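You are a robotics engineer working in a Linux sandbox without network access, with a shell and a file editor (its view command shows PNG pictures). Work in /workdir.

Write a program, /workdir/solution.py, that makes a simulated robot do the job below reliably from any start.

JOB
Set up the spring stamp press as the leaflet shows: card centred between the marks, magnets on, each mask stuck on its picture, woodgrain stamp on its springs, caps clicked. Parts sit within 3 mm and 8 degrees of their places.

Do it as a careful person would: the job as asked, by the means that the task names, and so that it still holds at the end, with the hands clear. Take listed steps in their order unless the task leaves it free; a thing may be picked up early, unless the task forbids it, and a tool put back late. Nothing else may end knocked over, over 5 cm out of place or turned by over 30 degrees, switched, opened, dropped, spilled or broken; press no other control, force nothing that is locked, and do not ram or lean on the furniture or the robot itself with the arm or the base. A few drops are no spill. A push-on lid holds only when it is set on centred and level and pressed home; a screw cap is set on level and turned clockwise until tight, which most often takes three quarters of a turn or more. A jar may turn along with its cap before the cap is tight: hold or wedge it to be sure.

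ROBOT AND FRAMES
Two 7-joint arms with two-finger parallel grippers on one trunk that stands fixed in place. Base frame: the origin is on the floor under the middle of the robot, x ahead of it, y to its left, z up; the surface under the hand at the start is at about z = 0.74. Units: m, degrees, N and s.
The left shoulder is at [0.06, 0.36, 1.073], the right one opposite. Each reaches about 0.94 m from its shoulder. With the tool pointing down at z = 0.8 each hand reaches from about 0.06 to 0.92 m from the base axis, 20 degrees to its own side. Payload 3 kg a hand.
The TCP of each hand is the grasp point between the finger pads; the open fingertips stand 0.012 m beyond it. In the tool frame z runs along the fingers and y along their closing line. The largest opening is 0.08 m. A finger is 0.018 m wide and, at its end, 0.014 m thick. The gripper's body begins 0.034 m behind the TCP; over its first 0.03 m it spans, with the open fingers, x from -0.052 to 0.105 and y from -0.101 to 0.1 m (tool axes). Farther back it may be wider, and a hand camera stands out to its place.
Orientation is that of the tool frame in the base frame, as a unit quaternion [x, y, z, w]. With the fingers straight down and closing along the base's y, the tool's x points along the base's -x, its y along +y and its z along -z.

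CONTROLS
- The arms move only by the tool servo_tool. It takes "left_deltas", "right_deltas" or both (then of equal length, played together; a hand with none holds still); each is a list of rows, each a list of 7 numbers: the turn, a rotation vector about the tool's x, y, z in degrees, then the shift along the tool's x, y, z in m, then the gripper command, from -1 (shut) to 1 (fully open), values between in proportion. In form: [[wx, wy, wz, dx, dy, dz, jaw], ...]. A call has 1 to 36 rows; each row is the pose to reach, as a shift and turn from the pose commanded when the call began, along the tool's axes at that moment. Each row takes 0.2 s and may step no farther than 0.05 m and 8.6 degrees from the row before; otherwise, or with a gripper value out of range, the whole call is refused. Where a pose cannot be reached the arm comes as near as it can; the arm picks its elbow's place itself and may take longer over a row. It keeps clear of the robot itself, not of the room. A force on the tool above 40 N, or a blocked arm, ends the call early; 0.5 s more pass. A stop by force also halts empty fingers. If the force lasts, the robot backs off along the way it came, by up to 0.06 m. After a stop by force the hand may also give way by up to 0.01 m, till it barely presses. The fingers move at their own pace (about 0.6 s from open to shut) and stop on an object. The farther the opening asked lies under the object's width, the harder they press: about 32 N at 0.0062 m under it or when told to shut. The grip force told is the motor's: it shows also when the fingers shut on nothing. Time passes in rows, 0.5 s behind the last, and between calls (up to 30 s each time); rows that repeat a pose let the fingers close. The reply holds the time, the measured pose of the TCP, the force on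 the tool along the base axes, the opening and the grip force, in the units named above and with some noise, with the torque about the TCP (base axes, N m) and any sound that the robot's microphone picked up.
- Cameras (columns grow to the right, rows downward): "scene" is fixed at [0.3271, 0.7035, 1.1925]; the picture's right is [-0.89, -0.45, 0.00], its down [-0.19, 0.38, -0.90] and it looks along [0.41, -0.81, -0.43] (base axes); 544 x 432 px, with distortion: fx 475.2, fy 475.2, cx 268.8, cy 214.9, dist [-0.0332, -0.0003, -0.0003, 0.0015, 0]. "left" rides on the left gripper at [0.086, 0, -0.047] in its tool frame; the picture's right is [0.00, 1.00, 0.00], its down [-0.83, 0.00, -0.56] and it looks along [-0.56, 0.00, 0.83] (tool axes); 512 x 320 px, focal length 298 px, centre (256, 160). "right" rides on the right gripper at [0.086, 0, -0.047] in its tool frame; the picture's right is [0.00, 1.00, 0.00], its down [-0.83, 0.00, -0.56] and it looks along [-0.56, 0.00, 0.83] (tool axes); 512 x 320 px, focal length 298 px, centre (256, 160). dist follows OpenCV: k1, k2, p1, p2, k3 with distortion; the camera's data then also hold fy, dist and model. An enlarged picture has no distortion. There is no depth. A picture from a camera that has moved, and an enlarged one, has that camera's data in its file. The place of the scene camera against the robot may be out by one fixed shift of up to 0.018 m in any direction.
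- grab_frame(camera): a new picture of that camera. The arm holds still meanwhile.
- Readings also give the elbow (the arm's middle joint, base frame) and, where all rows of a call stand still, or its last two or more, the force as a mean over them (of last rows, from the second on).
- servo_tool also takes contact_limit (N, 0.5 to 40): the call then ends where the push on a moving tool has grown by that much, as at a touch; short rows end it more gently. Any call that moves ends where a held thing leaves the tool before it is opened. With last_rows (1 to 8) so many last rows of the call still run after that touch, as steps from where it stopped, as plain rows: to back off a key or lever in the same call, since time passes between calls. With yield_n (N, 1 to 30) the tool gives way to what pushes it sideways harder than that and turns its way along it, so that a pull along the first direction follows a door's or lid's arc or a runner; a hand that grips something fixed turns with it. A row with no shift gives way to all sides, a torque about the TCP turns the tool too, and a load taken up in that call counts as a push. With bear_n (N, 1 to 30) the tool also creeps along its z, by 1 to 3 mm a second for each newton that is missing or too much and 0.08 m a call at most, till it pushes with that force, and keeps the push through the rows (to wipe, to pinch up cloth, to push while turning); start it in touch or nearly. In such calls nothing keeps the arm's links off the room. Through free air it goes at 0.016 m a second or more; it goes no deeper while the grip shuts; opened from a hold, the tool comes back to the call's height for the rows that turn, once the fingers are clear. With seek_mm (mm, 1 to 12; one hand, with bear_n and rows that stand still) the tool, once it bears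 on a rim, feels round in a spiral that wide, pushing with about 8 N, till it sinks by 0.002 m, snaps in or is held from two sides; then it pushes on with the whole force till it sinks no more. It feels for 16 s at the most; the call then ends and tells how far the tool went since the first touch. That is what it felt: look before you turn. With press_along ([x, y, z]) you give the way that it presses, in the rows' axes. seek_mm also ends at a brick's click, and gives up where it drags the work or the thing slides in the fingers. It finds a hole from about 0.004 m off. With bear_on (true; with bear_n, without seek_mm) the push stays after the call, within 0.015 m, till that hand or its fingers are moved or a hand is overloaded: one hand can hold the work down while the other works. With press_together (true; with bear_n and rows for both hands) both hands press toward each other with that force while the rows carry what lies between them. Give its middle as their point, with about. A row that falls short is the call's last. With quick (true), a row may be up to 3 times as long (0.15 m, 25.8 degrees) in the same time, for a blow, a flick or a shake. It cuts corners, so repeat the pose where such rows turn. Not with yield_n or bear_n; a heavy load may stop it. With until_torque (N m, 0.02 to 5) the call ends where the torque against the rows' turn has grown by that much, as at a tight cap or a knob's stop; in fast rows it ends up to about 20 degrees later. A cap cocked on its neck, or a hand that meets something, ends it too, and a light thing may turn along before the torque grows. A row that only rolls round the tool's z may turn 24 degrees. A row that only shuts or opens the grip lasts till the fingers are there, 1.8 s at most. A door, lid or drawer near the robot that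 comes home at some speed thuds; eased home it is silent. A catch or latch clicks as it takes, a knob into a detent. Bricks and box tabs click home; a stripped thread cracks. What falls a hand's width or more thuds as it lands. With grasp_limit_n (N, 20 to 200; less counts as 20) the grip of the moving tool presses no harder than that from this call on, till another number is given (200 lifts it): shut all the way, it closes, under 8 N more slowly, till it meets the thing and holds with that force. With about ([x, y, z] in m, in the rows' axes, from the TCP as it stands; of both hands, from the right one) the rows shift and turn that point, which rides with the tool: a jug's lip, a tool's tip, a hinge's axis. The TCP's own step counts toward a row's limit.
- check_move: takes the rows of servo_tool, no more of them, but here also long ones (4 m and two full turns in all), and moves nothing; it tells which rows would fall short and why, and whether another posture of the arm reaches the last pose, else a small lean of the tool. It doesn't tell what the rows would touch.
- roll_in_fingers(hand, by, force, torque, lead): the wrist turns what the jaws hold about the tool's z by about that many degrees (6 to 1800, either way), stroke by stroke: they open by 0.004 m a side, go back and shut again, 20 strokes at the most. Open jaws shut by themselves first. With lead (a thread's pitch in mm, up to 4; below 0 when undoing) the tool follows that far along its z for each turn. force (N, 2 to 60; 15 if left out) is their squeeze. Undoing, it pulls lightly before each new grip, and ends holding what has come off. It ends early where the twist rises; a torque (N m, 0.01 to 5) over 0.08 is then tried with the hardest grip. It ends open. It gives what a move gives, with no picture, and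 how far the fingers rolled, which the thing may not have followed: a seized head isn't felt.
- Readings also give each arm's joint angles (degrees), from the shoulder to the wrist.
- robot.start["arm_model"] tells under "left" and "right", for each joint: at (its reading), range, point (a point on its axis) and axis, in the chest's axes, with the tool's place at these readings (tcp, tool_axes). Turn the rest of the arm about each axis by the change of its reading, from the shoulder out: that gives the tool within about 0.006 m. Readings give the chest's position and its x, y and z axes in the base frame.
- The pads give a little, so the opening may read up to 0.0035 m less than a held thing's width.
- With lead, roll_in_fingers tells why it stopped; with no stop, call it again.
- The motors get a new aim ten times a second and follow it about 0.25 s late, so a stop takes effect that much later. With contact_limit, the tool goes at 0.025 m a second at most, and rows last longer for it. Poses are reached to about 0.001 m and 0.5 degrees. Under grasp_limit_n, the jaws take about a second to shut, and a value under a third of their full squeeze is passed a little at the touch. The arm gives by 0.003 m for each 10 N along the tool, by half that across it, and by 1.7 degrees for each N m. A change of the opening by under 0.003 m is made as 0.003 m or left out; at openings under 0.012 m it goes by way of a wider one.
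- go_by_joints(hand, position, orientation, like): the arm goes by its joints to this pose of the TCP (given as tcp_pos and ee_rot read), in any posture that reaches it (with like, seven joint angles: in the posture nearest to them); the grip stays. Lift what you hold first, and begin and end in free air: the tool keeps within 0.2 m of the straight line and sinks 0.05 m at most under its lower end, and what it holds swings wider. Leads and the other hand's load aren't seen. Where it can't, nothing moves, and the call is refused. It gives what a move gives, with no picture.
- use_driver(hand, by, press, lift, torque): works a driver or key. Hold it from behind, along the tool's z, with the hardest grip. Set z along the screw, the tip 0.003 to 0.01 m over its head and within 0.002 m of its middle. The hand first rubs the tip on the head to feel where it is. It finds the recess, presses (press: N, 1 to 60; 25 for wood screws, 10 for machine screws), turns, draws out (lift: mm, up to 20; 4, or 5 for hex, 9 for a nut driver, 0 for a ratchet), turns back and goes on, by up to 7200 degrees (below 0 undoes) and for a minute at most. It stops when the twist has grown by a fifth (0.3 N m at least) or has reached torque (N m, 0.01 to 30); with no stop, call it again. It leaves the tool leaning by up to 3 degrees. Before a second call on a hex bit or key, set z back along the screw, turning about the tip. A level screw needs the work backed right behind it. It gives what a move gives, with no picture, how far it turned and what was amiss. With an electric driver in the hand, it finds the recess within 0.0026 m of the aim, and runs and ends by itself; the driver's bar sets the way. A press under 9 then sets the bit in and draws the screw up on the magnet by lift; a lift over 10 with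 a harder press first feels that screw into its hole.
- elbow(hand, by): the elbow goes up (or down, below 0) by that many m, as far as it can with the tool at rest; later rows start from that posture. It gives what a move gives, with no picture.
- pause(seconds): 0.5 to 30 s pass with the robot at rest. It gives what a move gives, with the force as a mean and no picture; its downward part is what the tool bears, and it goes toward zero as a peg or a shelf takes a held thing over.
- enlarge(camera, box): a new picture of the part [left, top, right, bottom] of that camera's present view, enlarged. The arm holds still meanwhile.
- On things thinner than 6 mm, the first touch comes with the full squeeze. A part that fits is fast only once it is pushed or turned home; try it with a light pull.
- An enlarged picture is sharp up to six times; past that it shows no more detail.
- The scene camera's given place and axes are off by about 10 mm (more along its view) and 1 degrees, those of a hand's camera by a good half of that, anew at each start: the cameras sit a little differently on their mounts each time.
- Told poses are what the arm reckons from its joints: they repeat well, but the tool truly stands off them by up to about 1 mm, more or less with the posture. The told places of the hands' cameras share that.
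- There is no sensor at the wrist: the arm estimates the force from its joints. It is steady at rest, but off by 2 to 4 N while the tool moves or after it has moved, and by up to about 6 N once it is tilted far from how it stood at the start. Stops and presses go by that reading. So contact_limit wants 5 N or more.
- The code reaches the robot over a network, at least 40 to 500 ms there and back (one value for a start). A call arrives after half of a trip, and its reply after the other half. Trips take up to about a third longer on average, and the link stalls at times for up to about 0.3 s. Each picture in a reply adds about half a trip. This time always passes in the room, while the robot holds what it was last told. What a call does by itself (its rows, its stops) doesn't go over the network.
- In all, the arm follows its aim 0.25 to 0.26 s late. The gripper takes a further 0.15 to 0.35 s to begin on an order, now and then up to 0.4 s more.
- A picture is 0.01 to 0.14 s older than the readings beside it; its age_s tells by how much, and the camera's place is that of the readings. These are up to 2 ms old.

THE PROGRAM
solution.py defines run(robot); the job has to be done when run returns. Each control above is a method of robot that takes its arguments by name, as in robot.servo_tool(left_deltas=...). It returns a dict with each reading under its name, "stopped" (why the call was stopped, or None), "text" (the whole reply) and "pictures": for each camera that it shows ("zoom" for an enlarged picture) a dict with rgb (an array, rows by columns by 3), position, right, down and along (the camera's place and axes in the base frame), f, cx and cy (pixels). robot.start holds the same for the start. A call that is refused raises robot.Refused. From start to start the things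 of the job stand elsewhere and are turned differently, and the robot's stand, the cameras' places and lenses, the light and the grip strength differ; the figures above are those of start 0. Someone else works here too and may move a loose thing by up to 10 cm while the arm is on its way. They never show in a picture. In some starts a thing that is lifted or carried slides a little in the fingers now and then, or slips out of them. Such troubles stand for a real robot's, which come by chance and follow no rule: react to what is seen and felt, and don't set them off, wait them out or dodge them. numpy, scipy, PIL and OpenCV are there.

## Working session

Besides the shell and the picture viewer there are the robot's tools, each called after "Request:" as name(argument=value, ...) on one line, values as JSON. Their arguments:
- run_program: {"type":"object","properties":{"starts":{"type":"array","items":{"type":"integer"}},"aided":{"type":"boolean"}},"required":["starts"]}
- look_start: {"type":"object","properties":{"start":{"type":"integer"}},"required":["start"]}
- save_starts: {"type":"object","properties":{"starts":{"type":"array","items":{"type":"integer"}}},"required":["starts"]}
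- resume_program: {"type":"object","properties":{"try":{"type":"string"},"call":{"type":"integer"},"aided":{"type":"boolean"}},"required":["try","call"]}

Start 0 reads:
clock: 0.0
left_tcp_pos: [0.6337, 0.2315, 1.0105]
left_ee_rot: [-0.001, 1.0, 0.0, 0.0]
left_ft_force: [0.0, 0.0, 0.0]
left_wrist_torque: [0.0, 0.0, 0.0]
left_opening: 0.0801
left_grip_force: 0.0
left_joint angles: [8.6, 10.4, 4.2, 114.5, -0.9, 55.2, 13.4]
left_elbow: [0.195, 0.3331, 1.3691]
right_tcp_pos: [0.5583, -0.2438, 1.0312]
right_ee_rot: [0.001, 1.0, 0.001, 0.0]
right_ft_force: [0.0, 0.0, 0.0]
right_wrist_torque: [0.0, 0.0, 0.0]
right_opening: 0.0801
right_grip_force: 0.1
right_joint angles: [8.1, -3.6, 4.9, 129.0, 0.5, 54.6, 12.9]
right_elbow: [0.121, -0.344, 1.3929]
chest position: [-0.0001, -0.0001, 1.0729]
chest axes: [[1.0, 0.0004, 0.0], [-0.0004, 1.0, 0.0], [0.0, 0.0, 1.0]]
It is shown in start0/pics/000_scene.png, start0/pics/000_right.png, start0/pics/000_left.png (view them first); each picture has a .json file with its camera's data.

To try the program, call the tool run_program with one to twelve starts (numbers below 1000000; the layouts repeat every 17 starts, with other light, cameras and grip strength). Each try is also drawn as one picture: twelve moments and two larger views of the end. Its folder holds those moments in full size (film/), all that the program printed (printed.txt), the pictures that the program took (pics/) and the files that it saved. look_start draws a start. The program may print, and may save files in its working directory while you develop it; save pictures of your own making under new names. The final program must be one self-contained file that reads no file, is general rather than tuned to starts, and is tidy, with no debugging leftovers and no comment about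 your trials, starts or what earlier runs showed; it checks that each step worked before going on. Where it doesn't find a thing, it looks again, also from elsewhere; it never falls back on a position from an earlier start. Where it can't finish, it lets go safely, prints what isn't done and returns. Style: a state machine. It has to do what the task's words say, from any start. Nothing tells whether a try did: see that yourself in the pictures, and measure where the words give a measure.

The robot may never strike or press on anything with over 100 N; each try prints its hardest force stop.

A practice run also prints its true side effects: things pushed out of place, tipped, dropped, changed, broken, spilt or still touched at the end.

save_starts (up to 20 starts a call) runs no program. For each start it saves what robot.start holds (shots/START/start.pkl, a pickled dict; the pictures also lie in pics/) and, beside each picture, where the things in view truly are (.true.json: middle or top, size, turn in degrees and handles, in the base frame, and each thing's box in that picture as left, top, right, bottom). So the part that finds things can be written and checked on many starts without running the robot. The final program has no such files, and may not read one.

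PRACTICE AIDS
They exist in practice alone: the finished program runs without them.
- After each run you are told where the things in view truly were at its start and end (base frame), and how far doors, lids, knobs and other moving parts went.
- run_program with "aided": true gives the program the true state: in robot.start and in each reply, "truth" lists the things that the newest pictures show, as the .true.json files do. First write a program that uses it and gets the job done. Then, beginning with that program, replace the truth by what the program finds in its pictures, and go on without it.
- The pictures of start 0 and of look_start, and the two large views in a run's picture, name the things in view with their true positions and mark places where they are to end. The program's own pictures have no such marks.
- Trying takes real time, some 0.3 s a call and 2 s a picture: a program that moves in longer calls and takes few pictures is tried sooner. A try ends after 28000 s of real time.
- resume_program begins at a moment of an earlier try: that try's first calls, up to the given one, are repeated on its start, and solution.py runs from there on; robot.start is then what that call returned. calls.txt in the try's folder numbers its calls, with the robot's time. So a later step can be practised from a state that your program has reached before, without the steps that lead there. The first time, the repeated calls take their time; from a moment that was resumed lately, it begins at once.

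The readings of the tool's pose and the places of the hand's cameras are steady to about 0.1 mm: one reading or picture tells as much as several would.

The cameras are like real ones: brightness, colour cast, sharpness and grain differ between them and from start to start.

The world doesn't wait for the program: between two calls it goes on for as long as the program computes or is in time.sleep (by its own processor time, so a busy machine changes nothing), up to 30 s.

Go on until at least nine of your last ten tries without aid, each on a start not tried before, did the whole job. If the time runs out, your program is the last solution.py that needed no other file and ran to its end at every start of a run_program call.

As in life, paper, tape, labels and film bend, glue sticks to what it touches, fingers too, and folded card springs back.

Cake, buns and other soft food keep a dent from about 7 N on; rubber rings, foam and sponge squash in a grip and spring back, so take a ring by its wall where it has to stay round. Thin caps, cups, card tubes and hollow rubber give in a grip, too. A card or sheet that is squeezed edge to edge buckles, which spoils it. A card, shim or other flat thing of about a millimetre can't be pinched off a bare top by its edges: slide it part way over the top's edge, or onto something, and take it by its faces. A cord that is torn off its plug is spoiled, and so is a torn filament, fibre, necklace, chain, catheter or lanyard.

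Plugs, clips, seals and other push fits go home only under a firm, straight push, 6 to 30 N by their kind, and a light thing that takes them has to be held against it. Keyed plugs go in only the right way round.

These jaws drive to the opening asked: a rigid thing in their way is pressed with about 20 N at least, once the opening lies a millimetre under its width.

```bash
cd /workdir && ls -laR . | head -50 && cat start0/pics/*.json
```

```text
.:
total 16
drwxr-xr-x  4 agent agent 4096 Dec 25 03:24 .
drwxr-xr-x 22 root  root  4096 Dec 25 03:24 ..
drwxr-xr-x  2 agent agent 4096 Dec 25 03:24 pics
drwxr-xr-x  3 agent agent 4096 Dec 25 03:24 start0

./pics:
total 8
drwxr-xr-x 2 agent agent 4096 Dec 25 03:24 .
drwxr-xr-x 4 agent agent 4096 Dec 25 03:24 ..

./start0:
total 12
drwxr-xr-x 3 agent agent 4096 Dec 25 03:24 .
drwxr-xr-x 4 agent agent 4096 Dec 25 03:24 ..
drwxr-xr-x 2 agent agent 4096 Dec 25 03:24 pics

./start0/pics:
total 888
drwxr-xr-x 2 agent agent   4096 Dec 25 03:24 .
drwxr-xr-x 3 agent agent   4096 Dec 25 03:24 ..
-rw-r--r-- 1 agent agent    196 Jan  1  1970 000_left.json
-rw-r--r-- 1 agent agent 234472 Jan  1  1970 000_left.png
-rw-r--r-- 1 agent agent    195 Jan  1  1970 000_right.json
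-rw-r--r-- 1 agent agent 251609 Jan  1  1970 000_right.png
-rw-r--r-- 1 agent agent    279 Jan  1  1970 000_scene.json
-rw-r--r-- 1 agent agent 394758 Jan  1  1970 000_scene.png
{"position": [0.5477, 0.2313, 1.0575], "right": [-0.0035, 1.0, -0.0009], "down": [0.8273, 0.0034, 0.5617], "along": [0.5617, 0.0012, -0.8273], "f": 297.6, "cx": 256.0, "cy": 160.0, "age_s": 0.027}{"position": [0.4723, -0.2445, 1.0777], "right": [0.0007, 1.0, 0.0006], "down": [0.8271, -0.0009, 0.5621], "along": [0.5621, 0.0002, -0.8271], "f": 297.6, "cx": 256.0, "cy": 160.0, "age_s": 0.03}{"position": [0.3271, 0.7035, 1.1925], "right": [-0.8916, -0.4527, 0.0], "down": [-0.1937, 0.3815, -0.9038], "along": [0.4092, -0.8059, -0.4279], "f": 475.2, "cx": 268.8, "cy": 214.9, "fy": 475.2, "dist": [-0.0332, -0.0003, -0.0003, 0.0015, 0], "model": "radial", "age_s": 0.085}
```

View /workdir/start0/pics/000_scene.png

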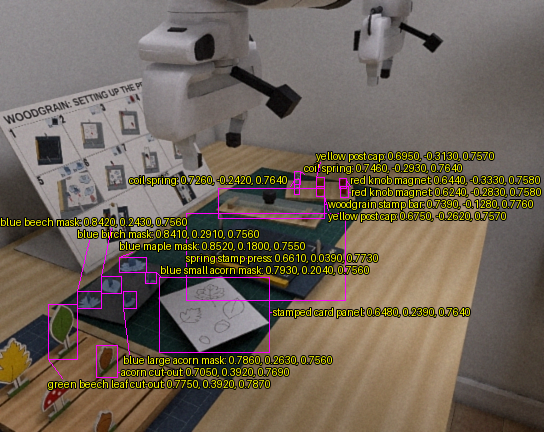

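View /workdir/start0/pics/000_left.png

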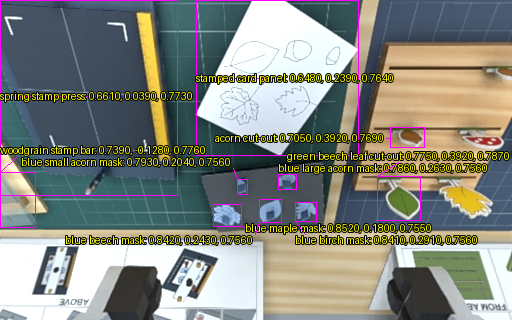

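View /workdir/start0/pics/000_right.png

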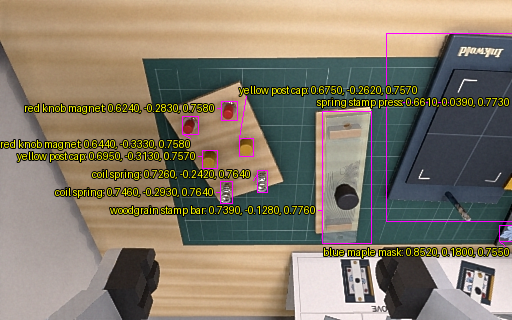

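Request:
save_starts(starts=[0,1,2,3,4,5,6,7,8,9,10,11,12,13,14,15,16])

```text
shots/0: start.pkl, pics/000_scene.true.json, pics/000_right.true.json, pics/000_left.true.json
shots/1: start.pkl, pics/000_scene.true.json, pics/000_right.true.json, pics/000_left.true.json
shots/2: start.pkl, pics/000_scene.true.json, pics/000_right.true.json, pics/000_left.true.json
shots/3: start.pkl, pics/000_scene.true.json, pics/000_right.true.json, pics/000_left.true.json
shots/4: start.pkl, pics/000_scene.true.json, pics/000_right.true.json, pics/000_left.true.json
shots/5: start.pkl, pics/000_scene.true.json, pics/000_right.true.json, pics/000_left.true.json
shots/6: start.pkl, pics/000_scene.true.json, pics/000_right.true.json, pics/000_left.true.json
shots/7: start.pkl, pics/000_scene.true.json, pics/000_right.true.json, pics/000_left.true.json
shots/8: start.pkl, pics/000_scene.true.json, pics/000_right.true.json, pics/000_left.true.json
shots/9: start.pkl, pics/000_scene.true.json, pics/000_right.true.json, pics/000_left.true.json
shots/10: start.pkl, pics/000_scene.true.json, pics/000_right.true.json, pics/000_left.true.json
shots/11: start.pkl, pics/000_scene.true.json, pics/000_right.true.json, pics/000_left.true.json
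shots/12: start.pkl, pics/000_scene.true.json, pics/000_right.true.json, pics/000_left.true.json
shots/13: start.pkl, pics/000_scene.true.json, pics/000_right.true.json, pics/000_left.true.json
shots/14: start.pkl, pics/000_scene.true.json, pics/000_right.true.json, pics/000_left.true.json
shots/15: start.pkl, pics/000_scene.true.json, pics/000_right.true.json, pics/000_left.true.json
shots/16: start.pkl, pics/000_scene.true.json, pics/000_right.true.json, pics/000_left.true.json
```

```bash
cd /workdir && ls -R shots | head -40; nproc; free -g; python3 -c "import cv2, scipy, numpy; print(cv2.__version__, scipy.__version__, numpy.__version__)"; pip list 2>/dev/null | head -80
```

```text
shots:
0
1
10
11
12
13
14
15
16
2
3
4
5
6
7
8
9

shots/0:
pics
start.pkl

shots/0/pics:
000_left.json
000_left.png
000_left.true.json
000_right.json
000_right.png
000_right.true.json
000_scene.json
000_scene.png
000_scene.true.json

shots/1:
pics
start.pkl

shots/1/pics:
000_left.json
2
               total        used        free      shared  buff/cache   available
Mem:               3           0           3           0           0           3
Swap:              0           0           0
4.12.0 1.16.1 2.3.5
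```

```bash
cd /workdir && cat shots/0/pics/000_scene.true.json; echo; cat shots/0/pics/000_left.true.json; echo; python3 -c "
import pickle
s=pickle.load(open('shots/0/start.pkl','rb'))
for k,v in s.items():
    if k=='pictures':
        for c,p in v.items(): print(c,{a:(b if a!='rgb' else b.shape) for a,b in p.items()})
    else: print(k,':',v)
"
```

```text
{"time_s": 0.0, "things": [{"name": "spring stamp press", "centre": [0.661, 0.039, 0.773], "size": [0.17, 0.236, 0.066], "yaw": -93.0, "tilt": 0, "foot_top_z": [0.74, 0.806], "box": [186, 213, 345, 300]}, {"name": "stamped card panel", "centre": [0.648, 0.239, 0.764], "size": [0.108, 0.14, 0.001], "yaw": -120.0, "tilt": 0, "foot_top_z": [0.764, 0.765], "box": [159, 277, 269, 352]}, {"name": "blue maple mask", "centre": [0.852, 0.18, 0.755], "size": [0.047, 0.04, 0.017], "yaw": -123.0, "tilt": 0, "foot_top_z": [0.747, 0.764], "box": [119, 257, 146, 272]}, {"name": "blue birch mask", "centre": [0.841, 0.291, 0.756], "size": [0.033, 0.034, 0.017], "yaw": -57.0, "tilt": 0, "foot_top_z": [0.747, 0.764], "box": [77, 291, 101, 308]}, {"name": "blue beech mask", "centre": [0.842, 0.243, 0.756], "size": [0.034, 0.037, 0.017], "yaw": -72.0, "tilt": 0, "foot_top_z": [0.747, 0.764], "box": [101, 276, 121, 293]}, {"name": "blue large acorn mask", "centre": [0.786, 0.263, 0.756], "size": [0.023, 0.022, 0.017], "yaw": -97.0, "tilt": 0, "foot_top_z": [0.747, 0.764], "box": [123, 291, 136, 308]}, {"name": "blue small acorn mask", "centre": [0.793, 0.204, 0.756], "size": [0.012, 0.019, 0.017], "yaw": -72.0, "tilt": 0, "foot_top_z": [0.747, 0.764], "box": [145, 272, 156, 283]}, {"name": "woodgrain stamp bar", "centre": [0.739, -0.128, 0.776], "size": [0.052, 0.228, 0.038], "yaw": -84.0, "tilt": 0, "foot_top_z": [0.757, 0.795], "box":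 [218, 188, 324, 218]}, {"name": "coil spring", "centre": [0.726, -0.242, 0.764], "size": [0.014, 0.014, 0.032], "yaw": -68.0, "tilt": 0, "foot_top_z": [0.748, 0.78], "box": [294, 179, 299, 194]}, {"name": "red knob magnet", "centre": [0.624, -0.283, 0.758], "size": [0.019, 0.019, 0.02], "yaw": -68.0, "tilt": 0, "foot_top_z": [0.748, 0.768], "box": [340, 186, 348, 197]}, {"name": "coil spring", "centre": [0.746, -0.293, 0.764], "size": [0.014, 0.014, 0.032], "yaw": -68.0, "tilt": 0, "foot_top_z": [0.748, 0.78], "box": [294, 171, 300, 184]}, {"name": "red knob magnet", "centre": [0.644, -0.333, 0.758], "size": [0.019, 0.019, 0.02], "yaw": -68.0, "tilt": 0, "foot_top_z": [0.748, 0.768], "box": [339, 178, 346, 188]}, {"name": "yellow post cap", "centre": [0.675, -0.262, 0.757], "size": [0.018, 0.018, 0.018], "yaw": -68.0, "tilt": 0, "foot_top_z": [0.748, 0.766], "box": [316, 186, 324, 196]}, {"name": "yellow post cap", "centre": [0.695, -0.313, 0.757], "size": [0.018, 0.018, 0.018], "yaw": -68.0, "tilt": 0, "foot_top_z": [0.748, 0.766], "box": [316, 177, 324, 186]}, {"name": "acorn cut-out", "centre": [0.705, 0.392, 0.769], "size": [0.028, 0.003, 0.048], "yaw": -90.0, "tilt": 0, "foot_top_z": [0.745, 0.793], "box": [96, 345, 117, 377]}, {"name": "green beech leaf cut-out", "centre": [0.775, 0.392, 0.787], "size": [0.035, 0.003, 0.084], "yaw": -90.0, "tilt": 0, "foot_top_z": [0.745, 0.829], "box": [48, 304, 77, 359]}]}
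{"time_s": 0.0, "things": [{"name": "spring stamp press", "centre": [0.661, 0.039, 0.773], "size": [0.17, 0.236, 0.066], "yaw": -93.0, "tilt": 0, "foot_top_z": [0.74, 0.806], "box": [0, 0, 177, 195]}, {"name": "stamped card panel", "centre": [0.648, 0.239, 0.764], "size": [0.108, 0.14, 0.001], "yaw": -120.0, "tilt": 0, "foot_top_z": [0.764, 0.765], "box": [196, 0, 358, 155]}, {"name": "blue maple mask", "centre": [0.852, 0.18, 0.755], "size": [0.047, 0.04, 0.017], "yaw": -123.0, "tilt": 0, "foot_top_z": [0.747, 0.764], "box": [213, 204, 241, 226]}, {"name": "blue birch mask", "centre": [0.841, 0.291, 0.756], "size": [0.033, 0.034, 0.017], "yaw": -57.0, "tilt": 0, "foot_top_z": [0.747, 0.764], "box": [295, 202, 316, 221]}, {"name": "blue beech mask", "centre": [0.842, 0.243, 0.756], "size": [0.034, 0.037, 0.017], "yaw": -72.0, "tilt": 0, "foot_top_z": [0.747, 0.764], "box": [259, 199, 281, 222]}, {"name": "blue large acorn mask", "centre": [0.786, 0.263, 0.756], "size": [0.023, 0.022, 0.017], "yaw": -97.0, "tilt": 0, "foot_top_z": [0.747, 0.764], "box": [278, 174, 296, 189]}, {"name": "blue small acorn mask", "centre": [0.793, 0.204, 0.756], "size": [0.012, 0.019, 0.017], "yaw": -72.0, "tilt": 0, "foot_top_z": [0.747, 0.764], "box": [237, 179, 247, 194]}, {"name": "woodgrain stamp bar", "centre": [0.739, -0.128, 0.776], "size": [0.052, 0.228, 0.038], "yaw": -84.0, "tilt": 0, "foot_top_z": [0.757, 0.795], "box": [0, 172, 35, 227]}, {"name": "coil spring", "centre": [0.726, -0.242, 0.764], "size": [0.014, 0.014, 0.032], "yaw": -68.0, "tilt": 0, "foot_top_z": [0.748, 0.78]}, {"name": "red knob magnet", "centre": [0.624, -0.283, 0.758], "size": [0.019, 0.019, 0.02], "yaw": -68.0, "tilt": 0, "foot_top_z": [0.748, 0.768]}, {"name": "coil spring", "centre": [0.746, -0.293, 0.764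], "size": [0.014, 0.014, 0.032], "yaw": -68.0, "tilt": 0, "foot_top_z": [0.748, 0.78]}, {"name": "red knob magnet", "centre": [0.644, -0.333, 0.758], "size": [0.019, 0.019, 0.02], "yaw": -68.0, "tilt": 0, "foot_top_z": [0.748, 0.768]}, {"name": "yellow post cap", "centre": [0.675, -0.262, 0.757], "size": [0.018, 0.018, 0.018], "yaw": -68.0, "tilt": 0, "foot_top_z": [0.748, 0.766]}, {"name": "yellow post cap", "centre": [0.695, -0.313, 0.757], "size": [0.018, 0.018, 0.018], "yaw": -68.0, "tilt": 0, "foot_top_z": [0.748, 0.766]}, {"name": "acorn cut-out", "centre": [0.705, 0.392, 0.769], "size": [0.028, 0.003, 0.048], "yaw": -90.0, "tilt": 0, "foot_top_z": [0.745, 0.793], "box": [390, 127, 424, 147]}, {"name": "green beech leaf cut-out", "centre": [0.775, 0.392, 0.787], "size": [0.035, 0.003, 0.084], "yaw": -90.0, "tilt": 0, "foot_top_z": [0.745, 0.829], "box": [377, 176, 420, 220]}]}
stopped : None
text : clock: 0.0
left_tcp_pos: [0.6337, 0.2315, 1.0105]
left_ee_rot: [-0.001, 1.0, 0.0, 0.0]
left_ft_force: [0.0, 0.0, 0.0]
left_wrist_torque: [0.0, 0.0, 0.0]
left_opening: 0.0801
left_grip_force: 0.0
left_joint angles: [8.6, 10.4, 4.2, 114.5, -0.9, 55.2, 13.4]
left_elbow: [0.195, 0.3331, 1.3691]
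right_tcp_pos: [0.5583, -0.2438, 1.0312]
right_ee_rot: [0.001, 1.0, 0.001, 0.0]
right_ft_force: [0.0, 0.0, 0.0]
right_wrist_torque: [0.0, 0.0, 0.0]
right_opening: 0.0801
right_grip_force: 0.1
right_joint angles: [8.1, -3.6, 4.9, 129.0, 0.5, 54.6, 12.9]
right_elbow: [0.121, -0.344, 1.3929]
chest position: [-0.0001, -0.0001, 1.0729]
chest axes: [[1.0, 0.0004, 0.0], [-0.0004, 1.0, 0.0], [0.0, 0.0, 1.0]]
clock : 0.0
left_tcp_pos : [0.6337, 0.2315, 1.0105]
left_ee_rot : [-0.001, 1.0, 0.0, 0.0]
left_ft_force : [0.0, 0.0, 0.0]
left_wrist_torque : [0.0, 0.0, 0.0]
left_opening : 0.0801
left_grip_force : 0.0
left_joint angles : [8.6, 10.4, 4.2, 114.5, -0.9, 55.2, 13.4]
left_elbow : [0.195, 0.3331, 1.3691]
right_tcp_pos : [0.5583, -0.2438, 1.0312]
right_ee_rot : [0.001, 1.0, 0.001, 0.0]
right_ft_force : [0.0, 0.0, 0.0]
right_wrist_torque : [0.0, 0.0, 0.0]
right_opening : 0.0801
right_grip_force : 0.1
right_joint angles : [8.1, -3.6, 4.9, 129.0, 0.5, 54.6, 12.9]
right_elbow : [0.121, -0.344, 1.3929]
chest position : [-0.0001, -0.0001, 1.0729]
chest axes : [[1.0, 0.0004, 0.0], [-0.0004, 1.0, 0.0], [0.0, 0.0, 1.0]]
scene {'position': array([0.3271, 0.7035, 1.1925]), 'right': array([-0.8916, -0.4527,  0.    ]), 'down': array([-0.1937,  0.3815, -0.9038]), 'along': array([ 0.4092, -0.8059, -0.4279]), 'f': 475.2, 'cx': 268.8, 'cy': 214.9, 'fy': 475.2, 'dist': array([-0.0332, -0.0003, -0.0003,  0.0015,  0.    ]), 'model': 'radial', 'age_s': 0.085, 'rgb': (432, 544, 3)}
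right {'position': array([ 0.4723, -0.2445,  1.0777]), 'right': array([7.e-04, 1.e+00, 6.e-04]), 'down': array([ 0.8271, -0.0009,  0.5621]), 'along': array([ 5.621e-01,  2.000e-04, -8.271e-01]), 'f': 297.6, 'cx': 256.0, 'cy': 160.0, 'age_s': 0.03, 'rgb': (320, 512, 3)}
left {'position': array([0.5477, 0.2313, 1.0575]), 'right': array([-3.5e-03,  1.0e+00, -9.0e-04]), 'down': array([0.8273, 0.0034, 0.5617]), 'along': array([ 0.5617,  0.0012, -0.8273]), 'f': 297.6, 'cx': 256.0, 'cy': 160.0, 'age_s': 0.027, 'rgb': (320, 512, 3)}
arm_model : {'left': {'at': [8.63, 10.36, 4.18, 114.5, -0.91, 55.2, 13.37], 'range': [[-164.0, 164.0], [-99.0, 99.0], [-164.0, 164.0], [6.0, 174.0], [-164.0, 164.0], [-33.0, 179.0], [-209.0, 119.0]], 'point': [[0.06, 0.36, 0.0], [0.06, 0.36, 0.0], [0.1162, 0.3515, 0.3109], [0.1953, 0.3334, 0.2961], [0.5483, 0.2516, 0.1445], [0.5483, 0.2516, 0.1445], [0.6339, 0.2314, 0.0374]], 'axis': [[0.0, 0.0, -1.0], [0.15, 0.9887, 0.0], [-0.1777, 0.027, -0.9837], [0.2205, 0.9753, -0.0131], [-0.799, 0.1883, 0.5711], [0.2293, 0.9733, -0.0001], [0.0004, 0.0, 1.0]], 'slides': [False, False, False, False, False, False, False], 'tcp': [0.6338, 0.2314, -0.0626], 'tool_axes': [[-1.0, -0.0019, 0.0004], [-0.0019, 1.0, 0.0], [-0.0004, 0.0, -1.0]]}, 'right': {'at': [8.08, -3.56, 4.93, 128.98, 0.48, 54.56, 12.86], 'range': [[-164.0, 164.0], [-99.0, 99.0], [-164.0, 164.0], [6.0, 174.0], [-164.0, 164.0], [-33.0, 179.0], [-209.0, 119.0]], 'point': [[0.06, -0.36, 0.0], [0.06, -0.36, 0.0], [0.0406, -0.3628, 0.3154], [0.1208, -0.3442, 0.3205], [0.4724, -0.2638, 0.1651], [0.4724, -0.2638, 0.1651], [0.5582, -0.2443, 0.0581]], 'axis': [[0.0, 0.0, 1.0], [-0.1406, 0.9901, 0.0], [-0.0615, -0.0087, 0.9981], [-0.225, 0.9743, -0.0053], [0.7946, 0.1803, -0.5797], [-0.2203, 0.9754, 0.0015], [-0.0001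, 0.0015, -1.0]], 'slides': [False, False, False, False, False, False, False], 'tcp': [0.5582, -0.2442, -0.0419], 'tool_axes': [[-1.0, 0.0023, 0.0001], [0.0023, 1.0, 0.0015], [-0.0001, 0.0015, -1.0]]}}
```

```bash
cd /workdir && mkdir -p v && python3 -c "
from PIL import Image
for c in ['scene','left','right']:
    im=Image.open(f'shots/0/pics/000_{c}.png'); im.resize((im.width*3,im.height*3),Image.LANCZOS).save(f'v/s0_{c}.png')
"
```

```text
(no output)
```

View /workdir/v/s0_scene.png

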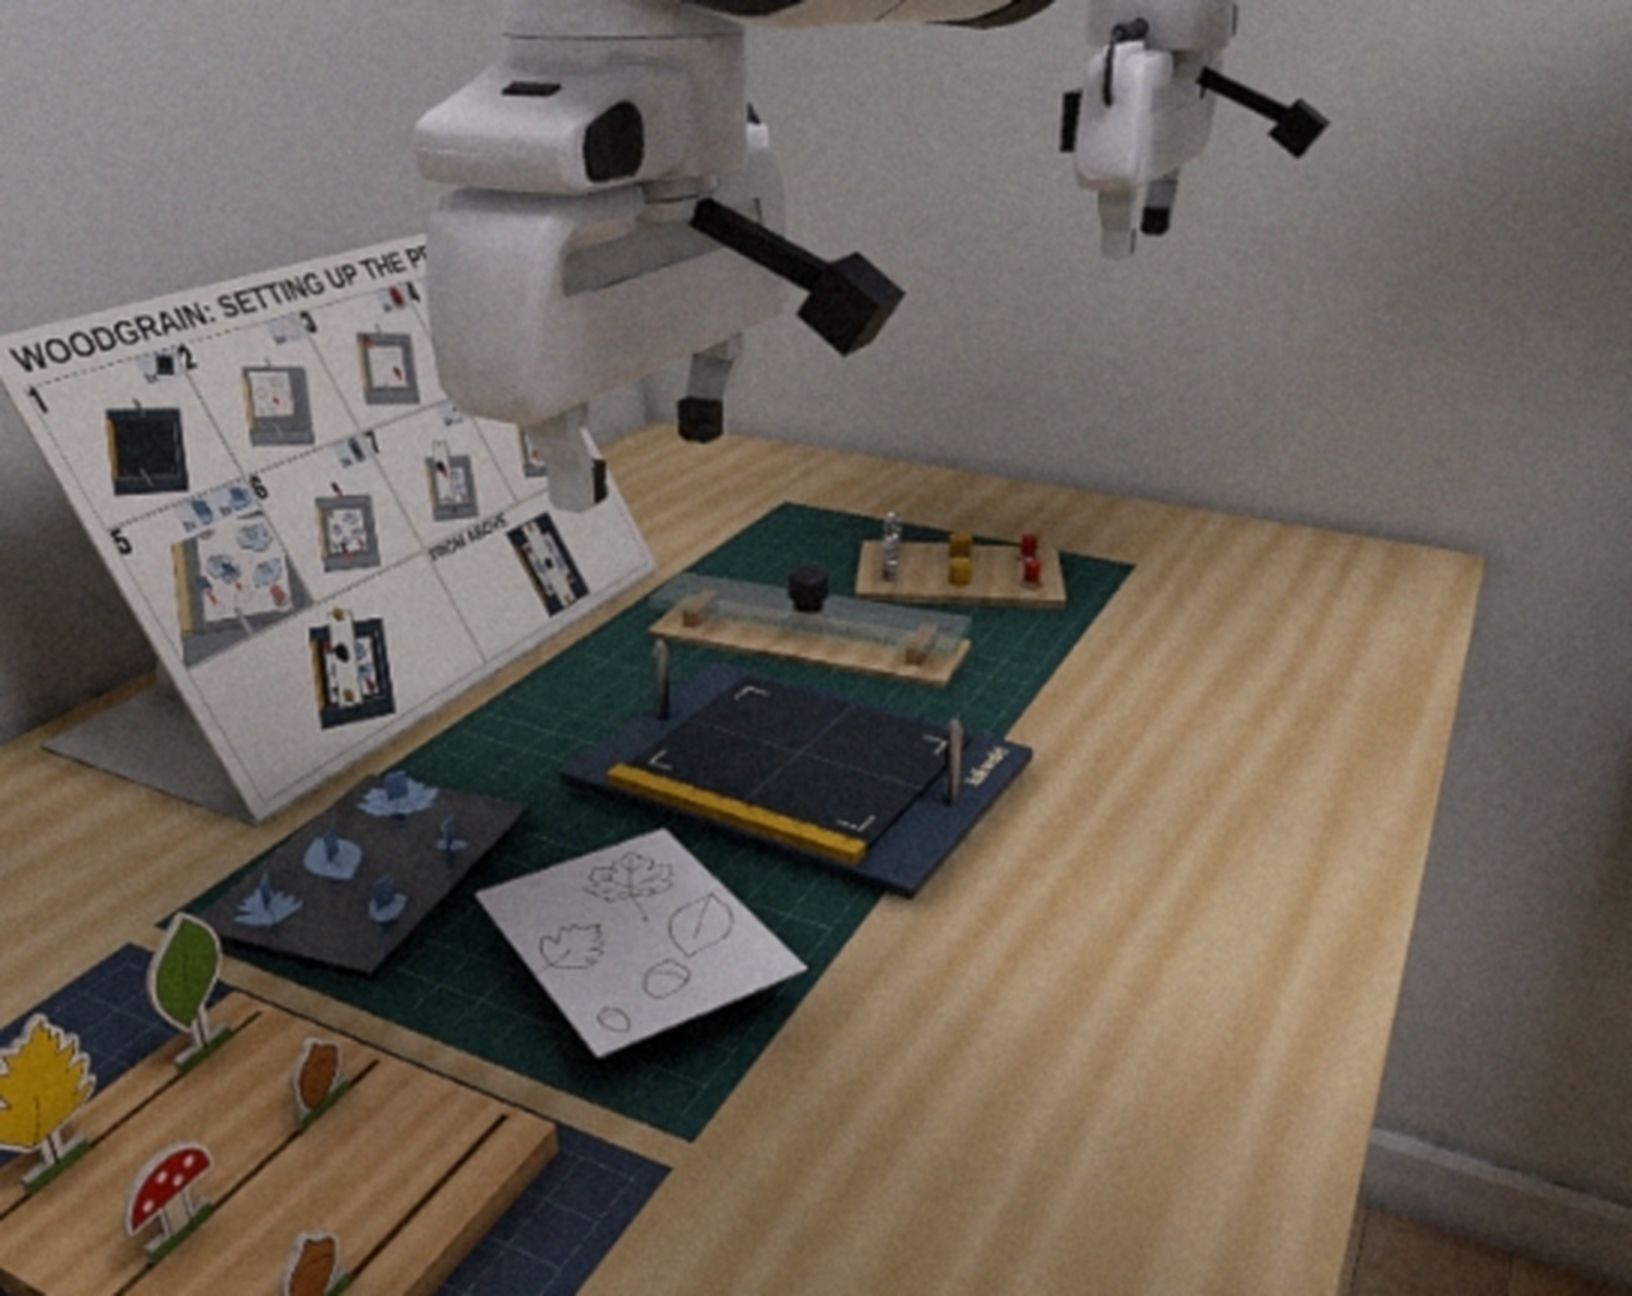

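View /workdir/v/s0_left.png

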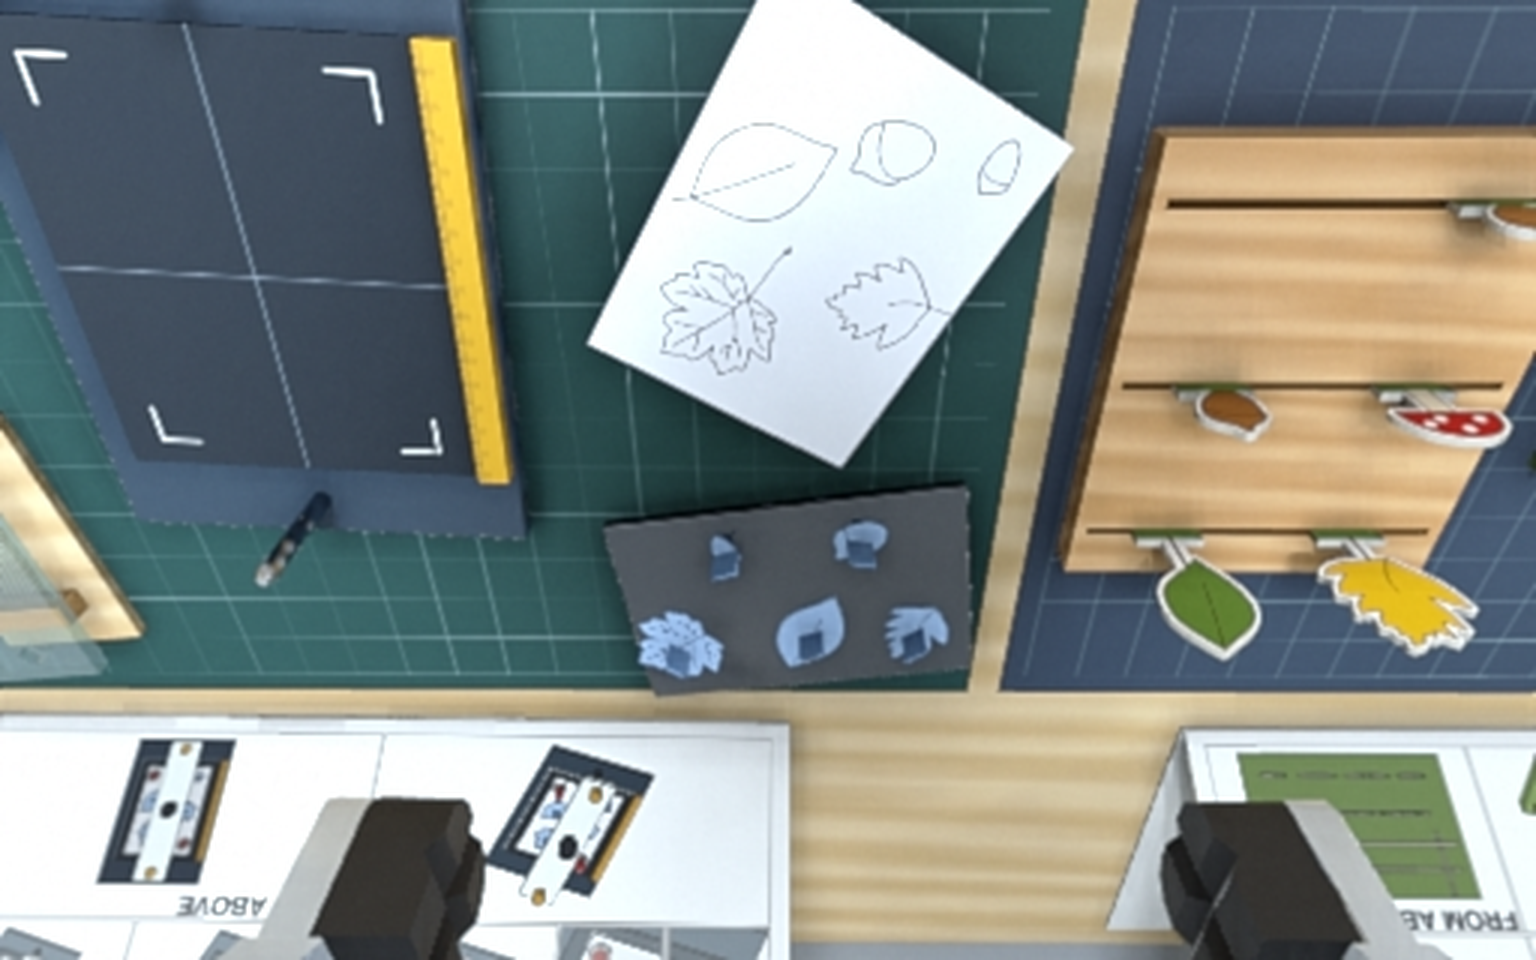

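View /workdir/v/s0_right.png

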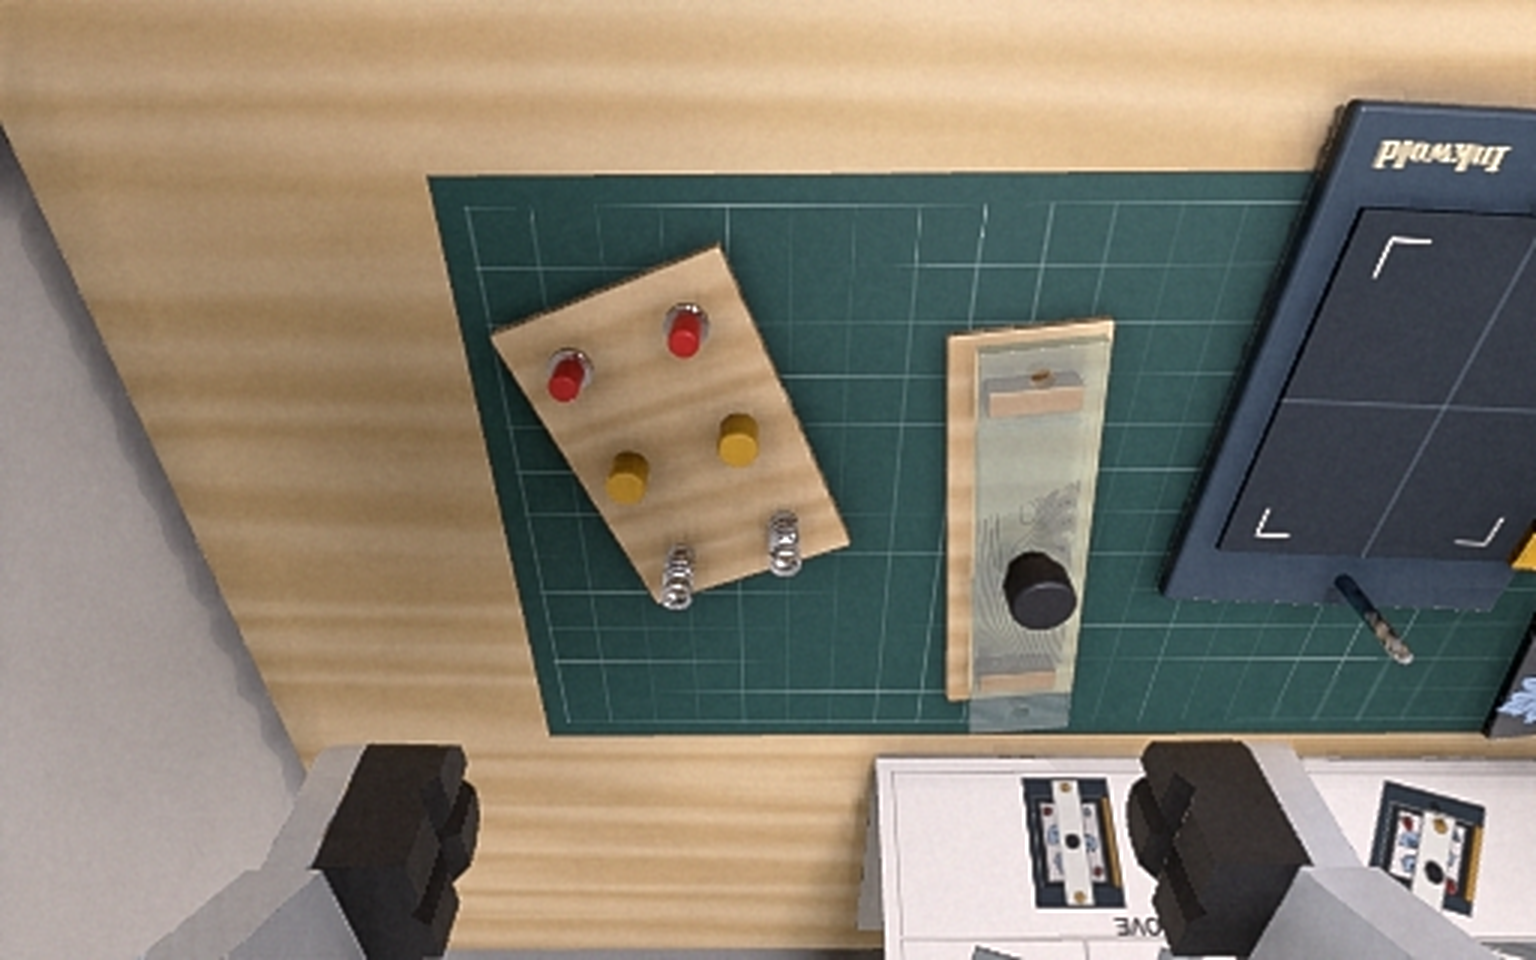

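Request:
look_start(start=1)

```text
clock: 0.0
left_tcp_pos: [0.5319, 0.1915, 1.0169]
left_ee_rot: [0.0, 1.0, 0.0, -0.001]
left_ft_force: [0.0, 0.0, 0.0]
left_wrist_torque: [0.0, 0.0, 0.0]
left_opening: 0.08
left_grip_force: 0.0
left_joint angles: [14.5, -4.1, 5.2, 131.9, 0.4, 52.3, 19.4]
left_elbow: [0.1151, 0.3379, 1.394]
right_tcp_pos: [0.641, -0.26, 1.0089]
right_ee_rot: [0.0, 1.0, 0.0, 0.0]
right_ft_force: [0.0, 0.0, 0.0]
right_wrist_torque: [0.0, 0.0, 0.0]
right_opening: 0.08
right_grip_force: 0.1
right_joint angles: [6.1, 10.7, 3.8, 114.3, -0.9, 55.1, 10.4]
right_elbow: [0.198, -0.3399, 1.3681]
chest position: [0.0, -0.0001, 1.073]
chest axes: [[1.0, 0.0004, 0.0], [-0.0004, 1.0, 0.0], [0.0, 0.0, 1.0]]
pictures: runs/002_start1/pics/000_scene.png, runs/002_start1/pics/000_right.png, runs/002_start1/pics/000_left.png
```

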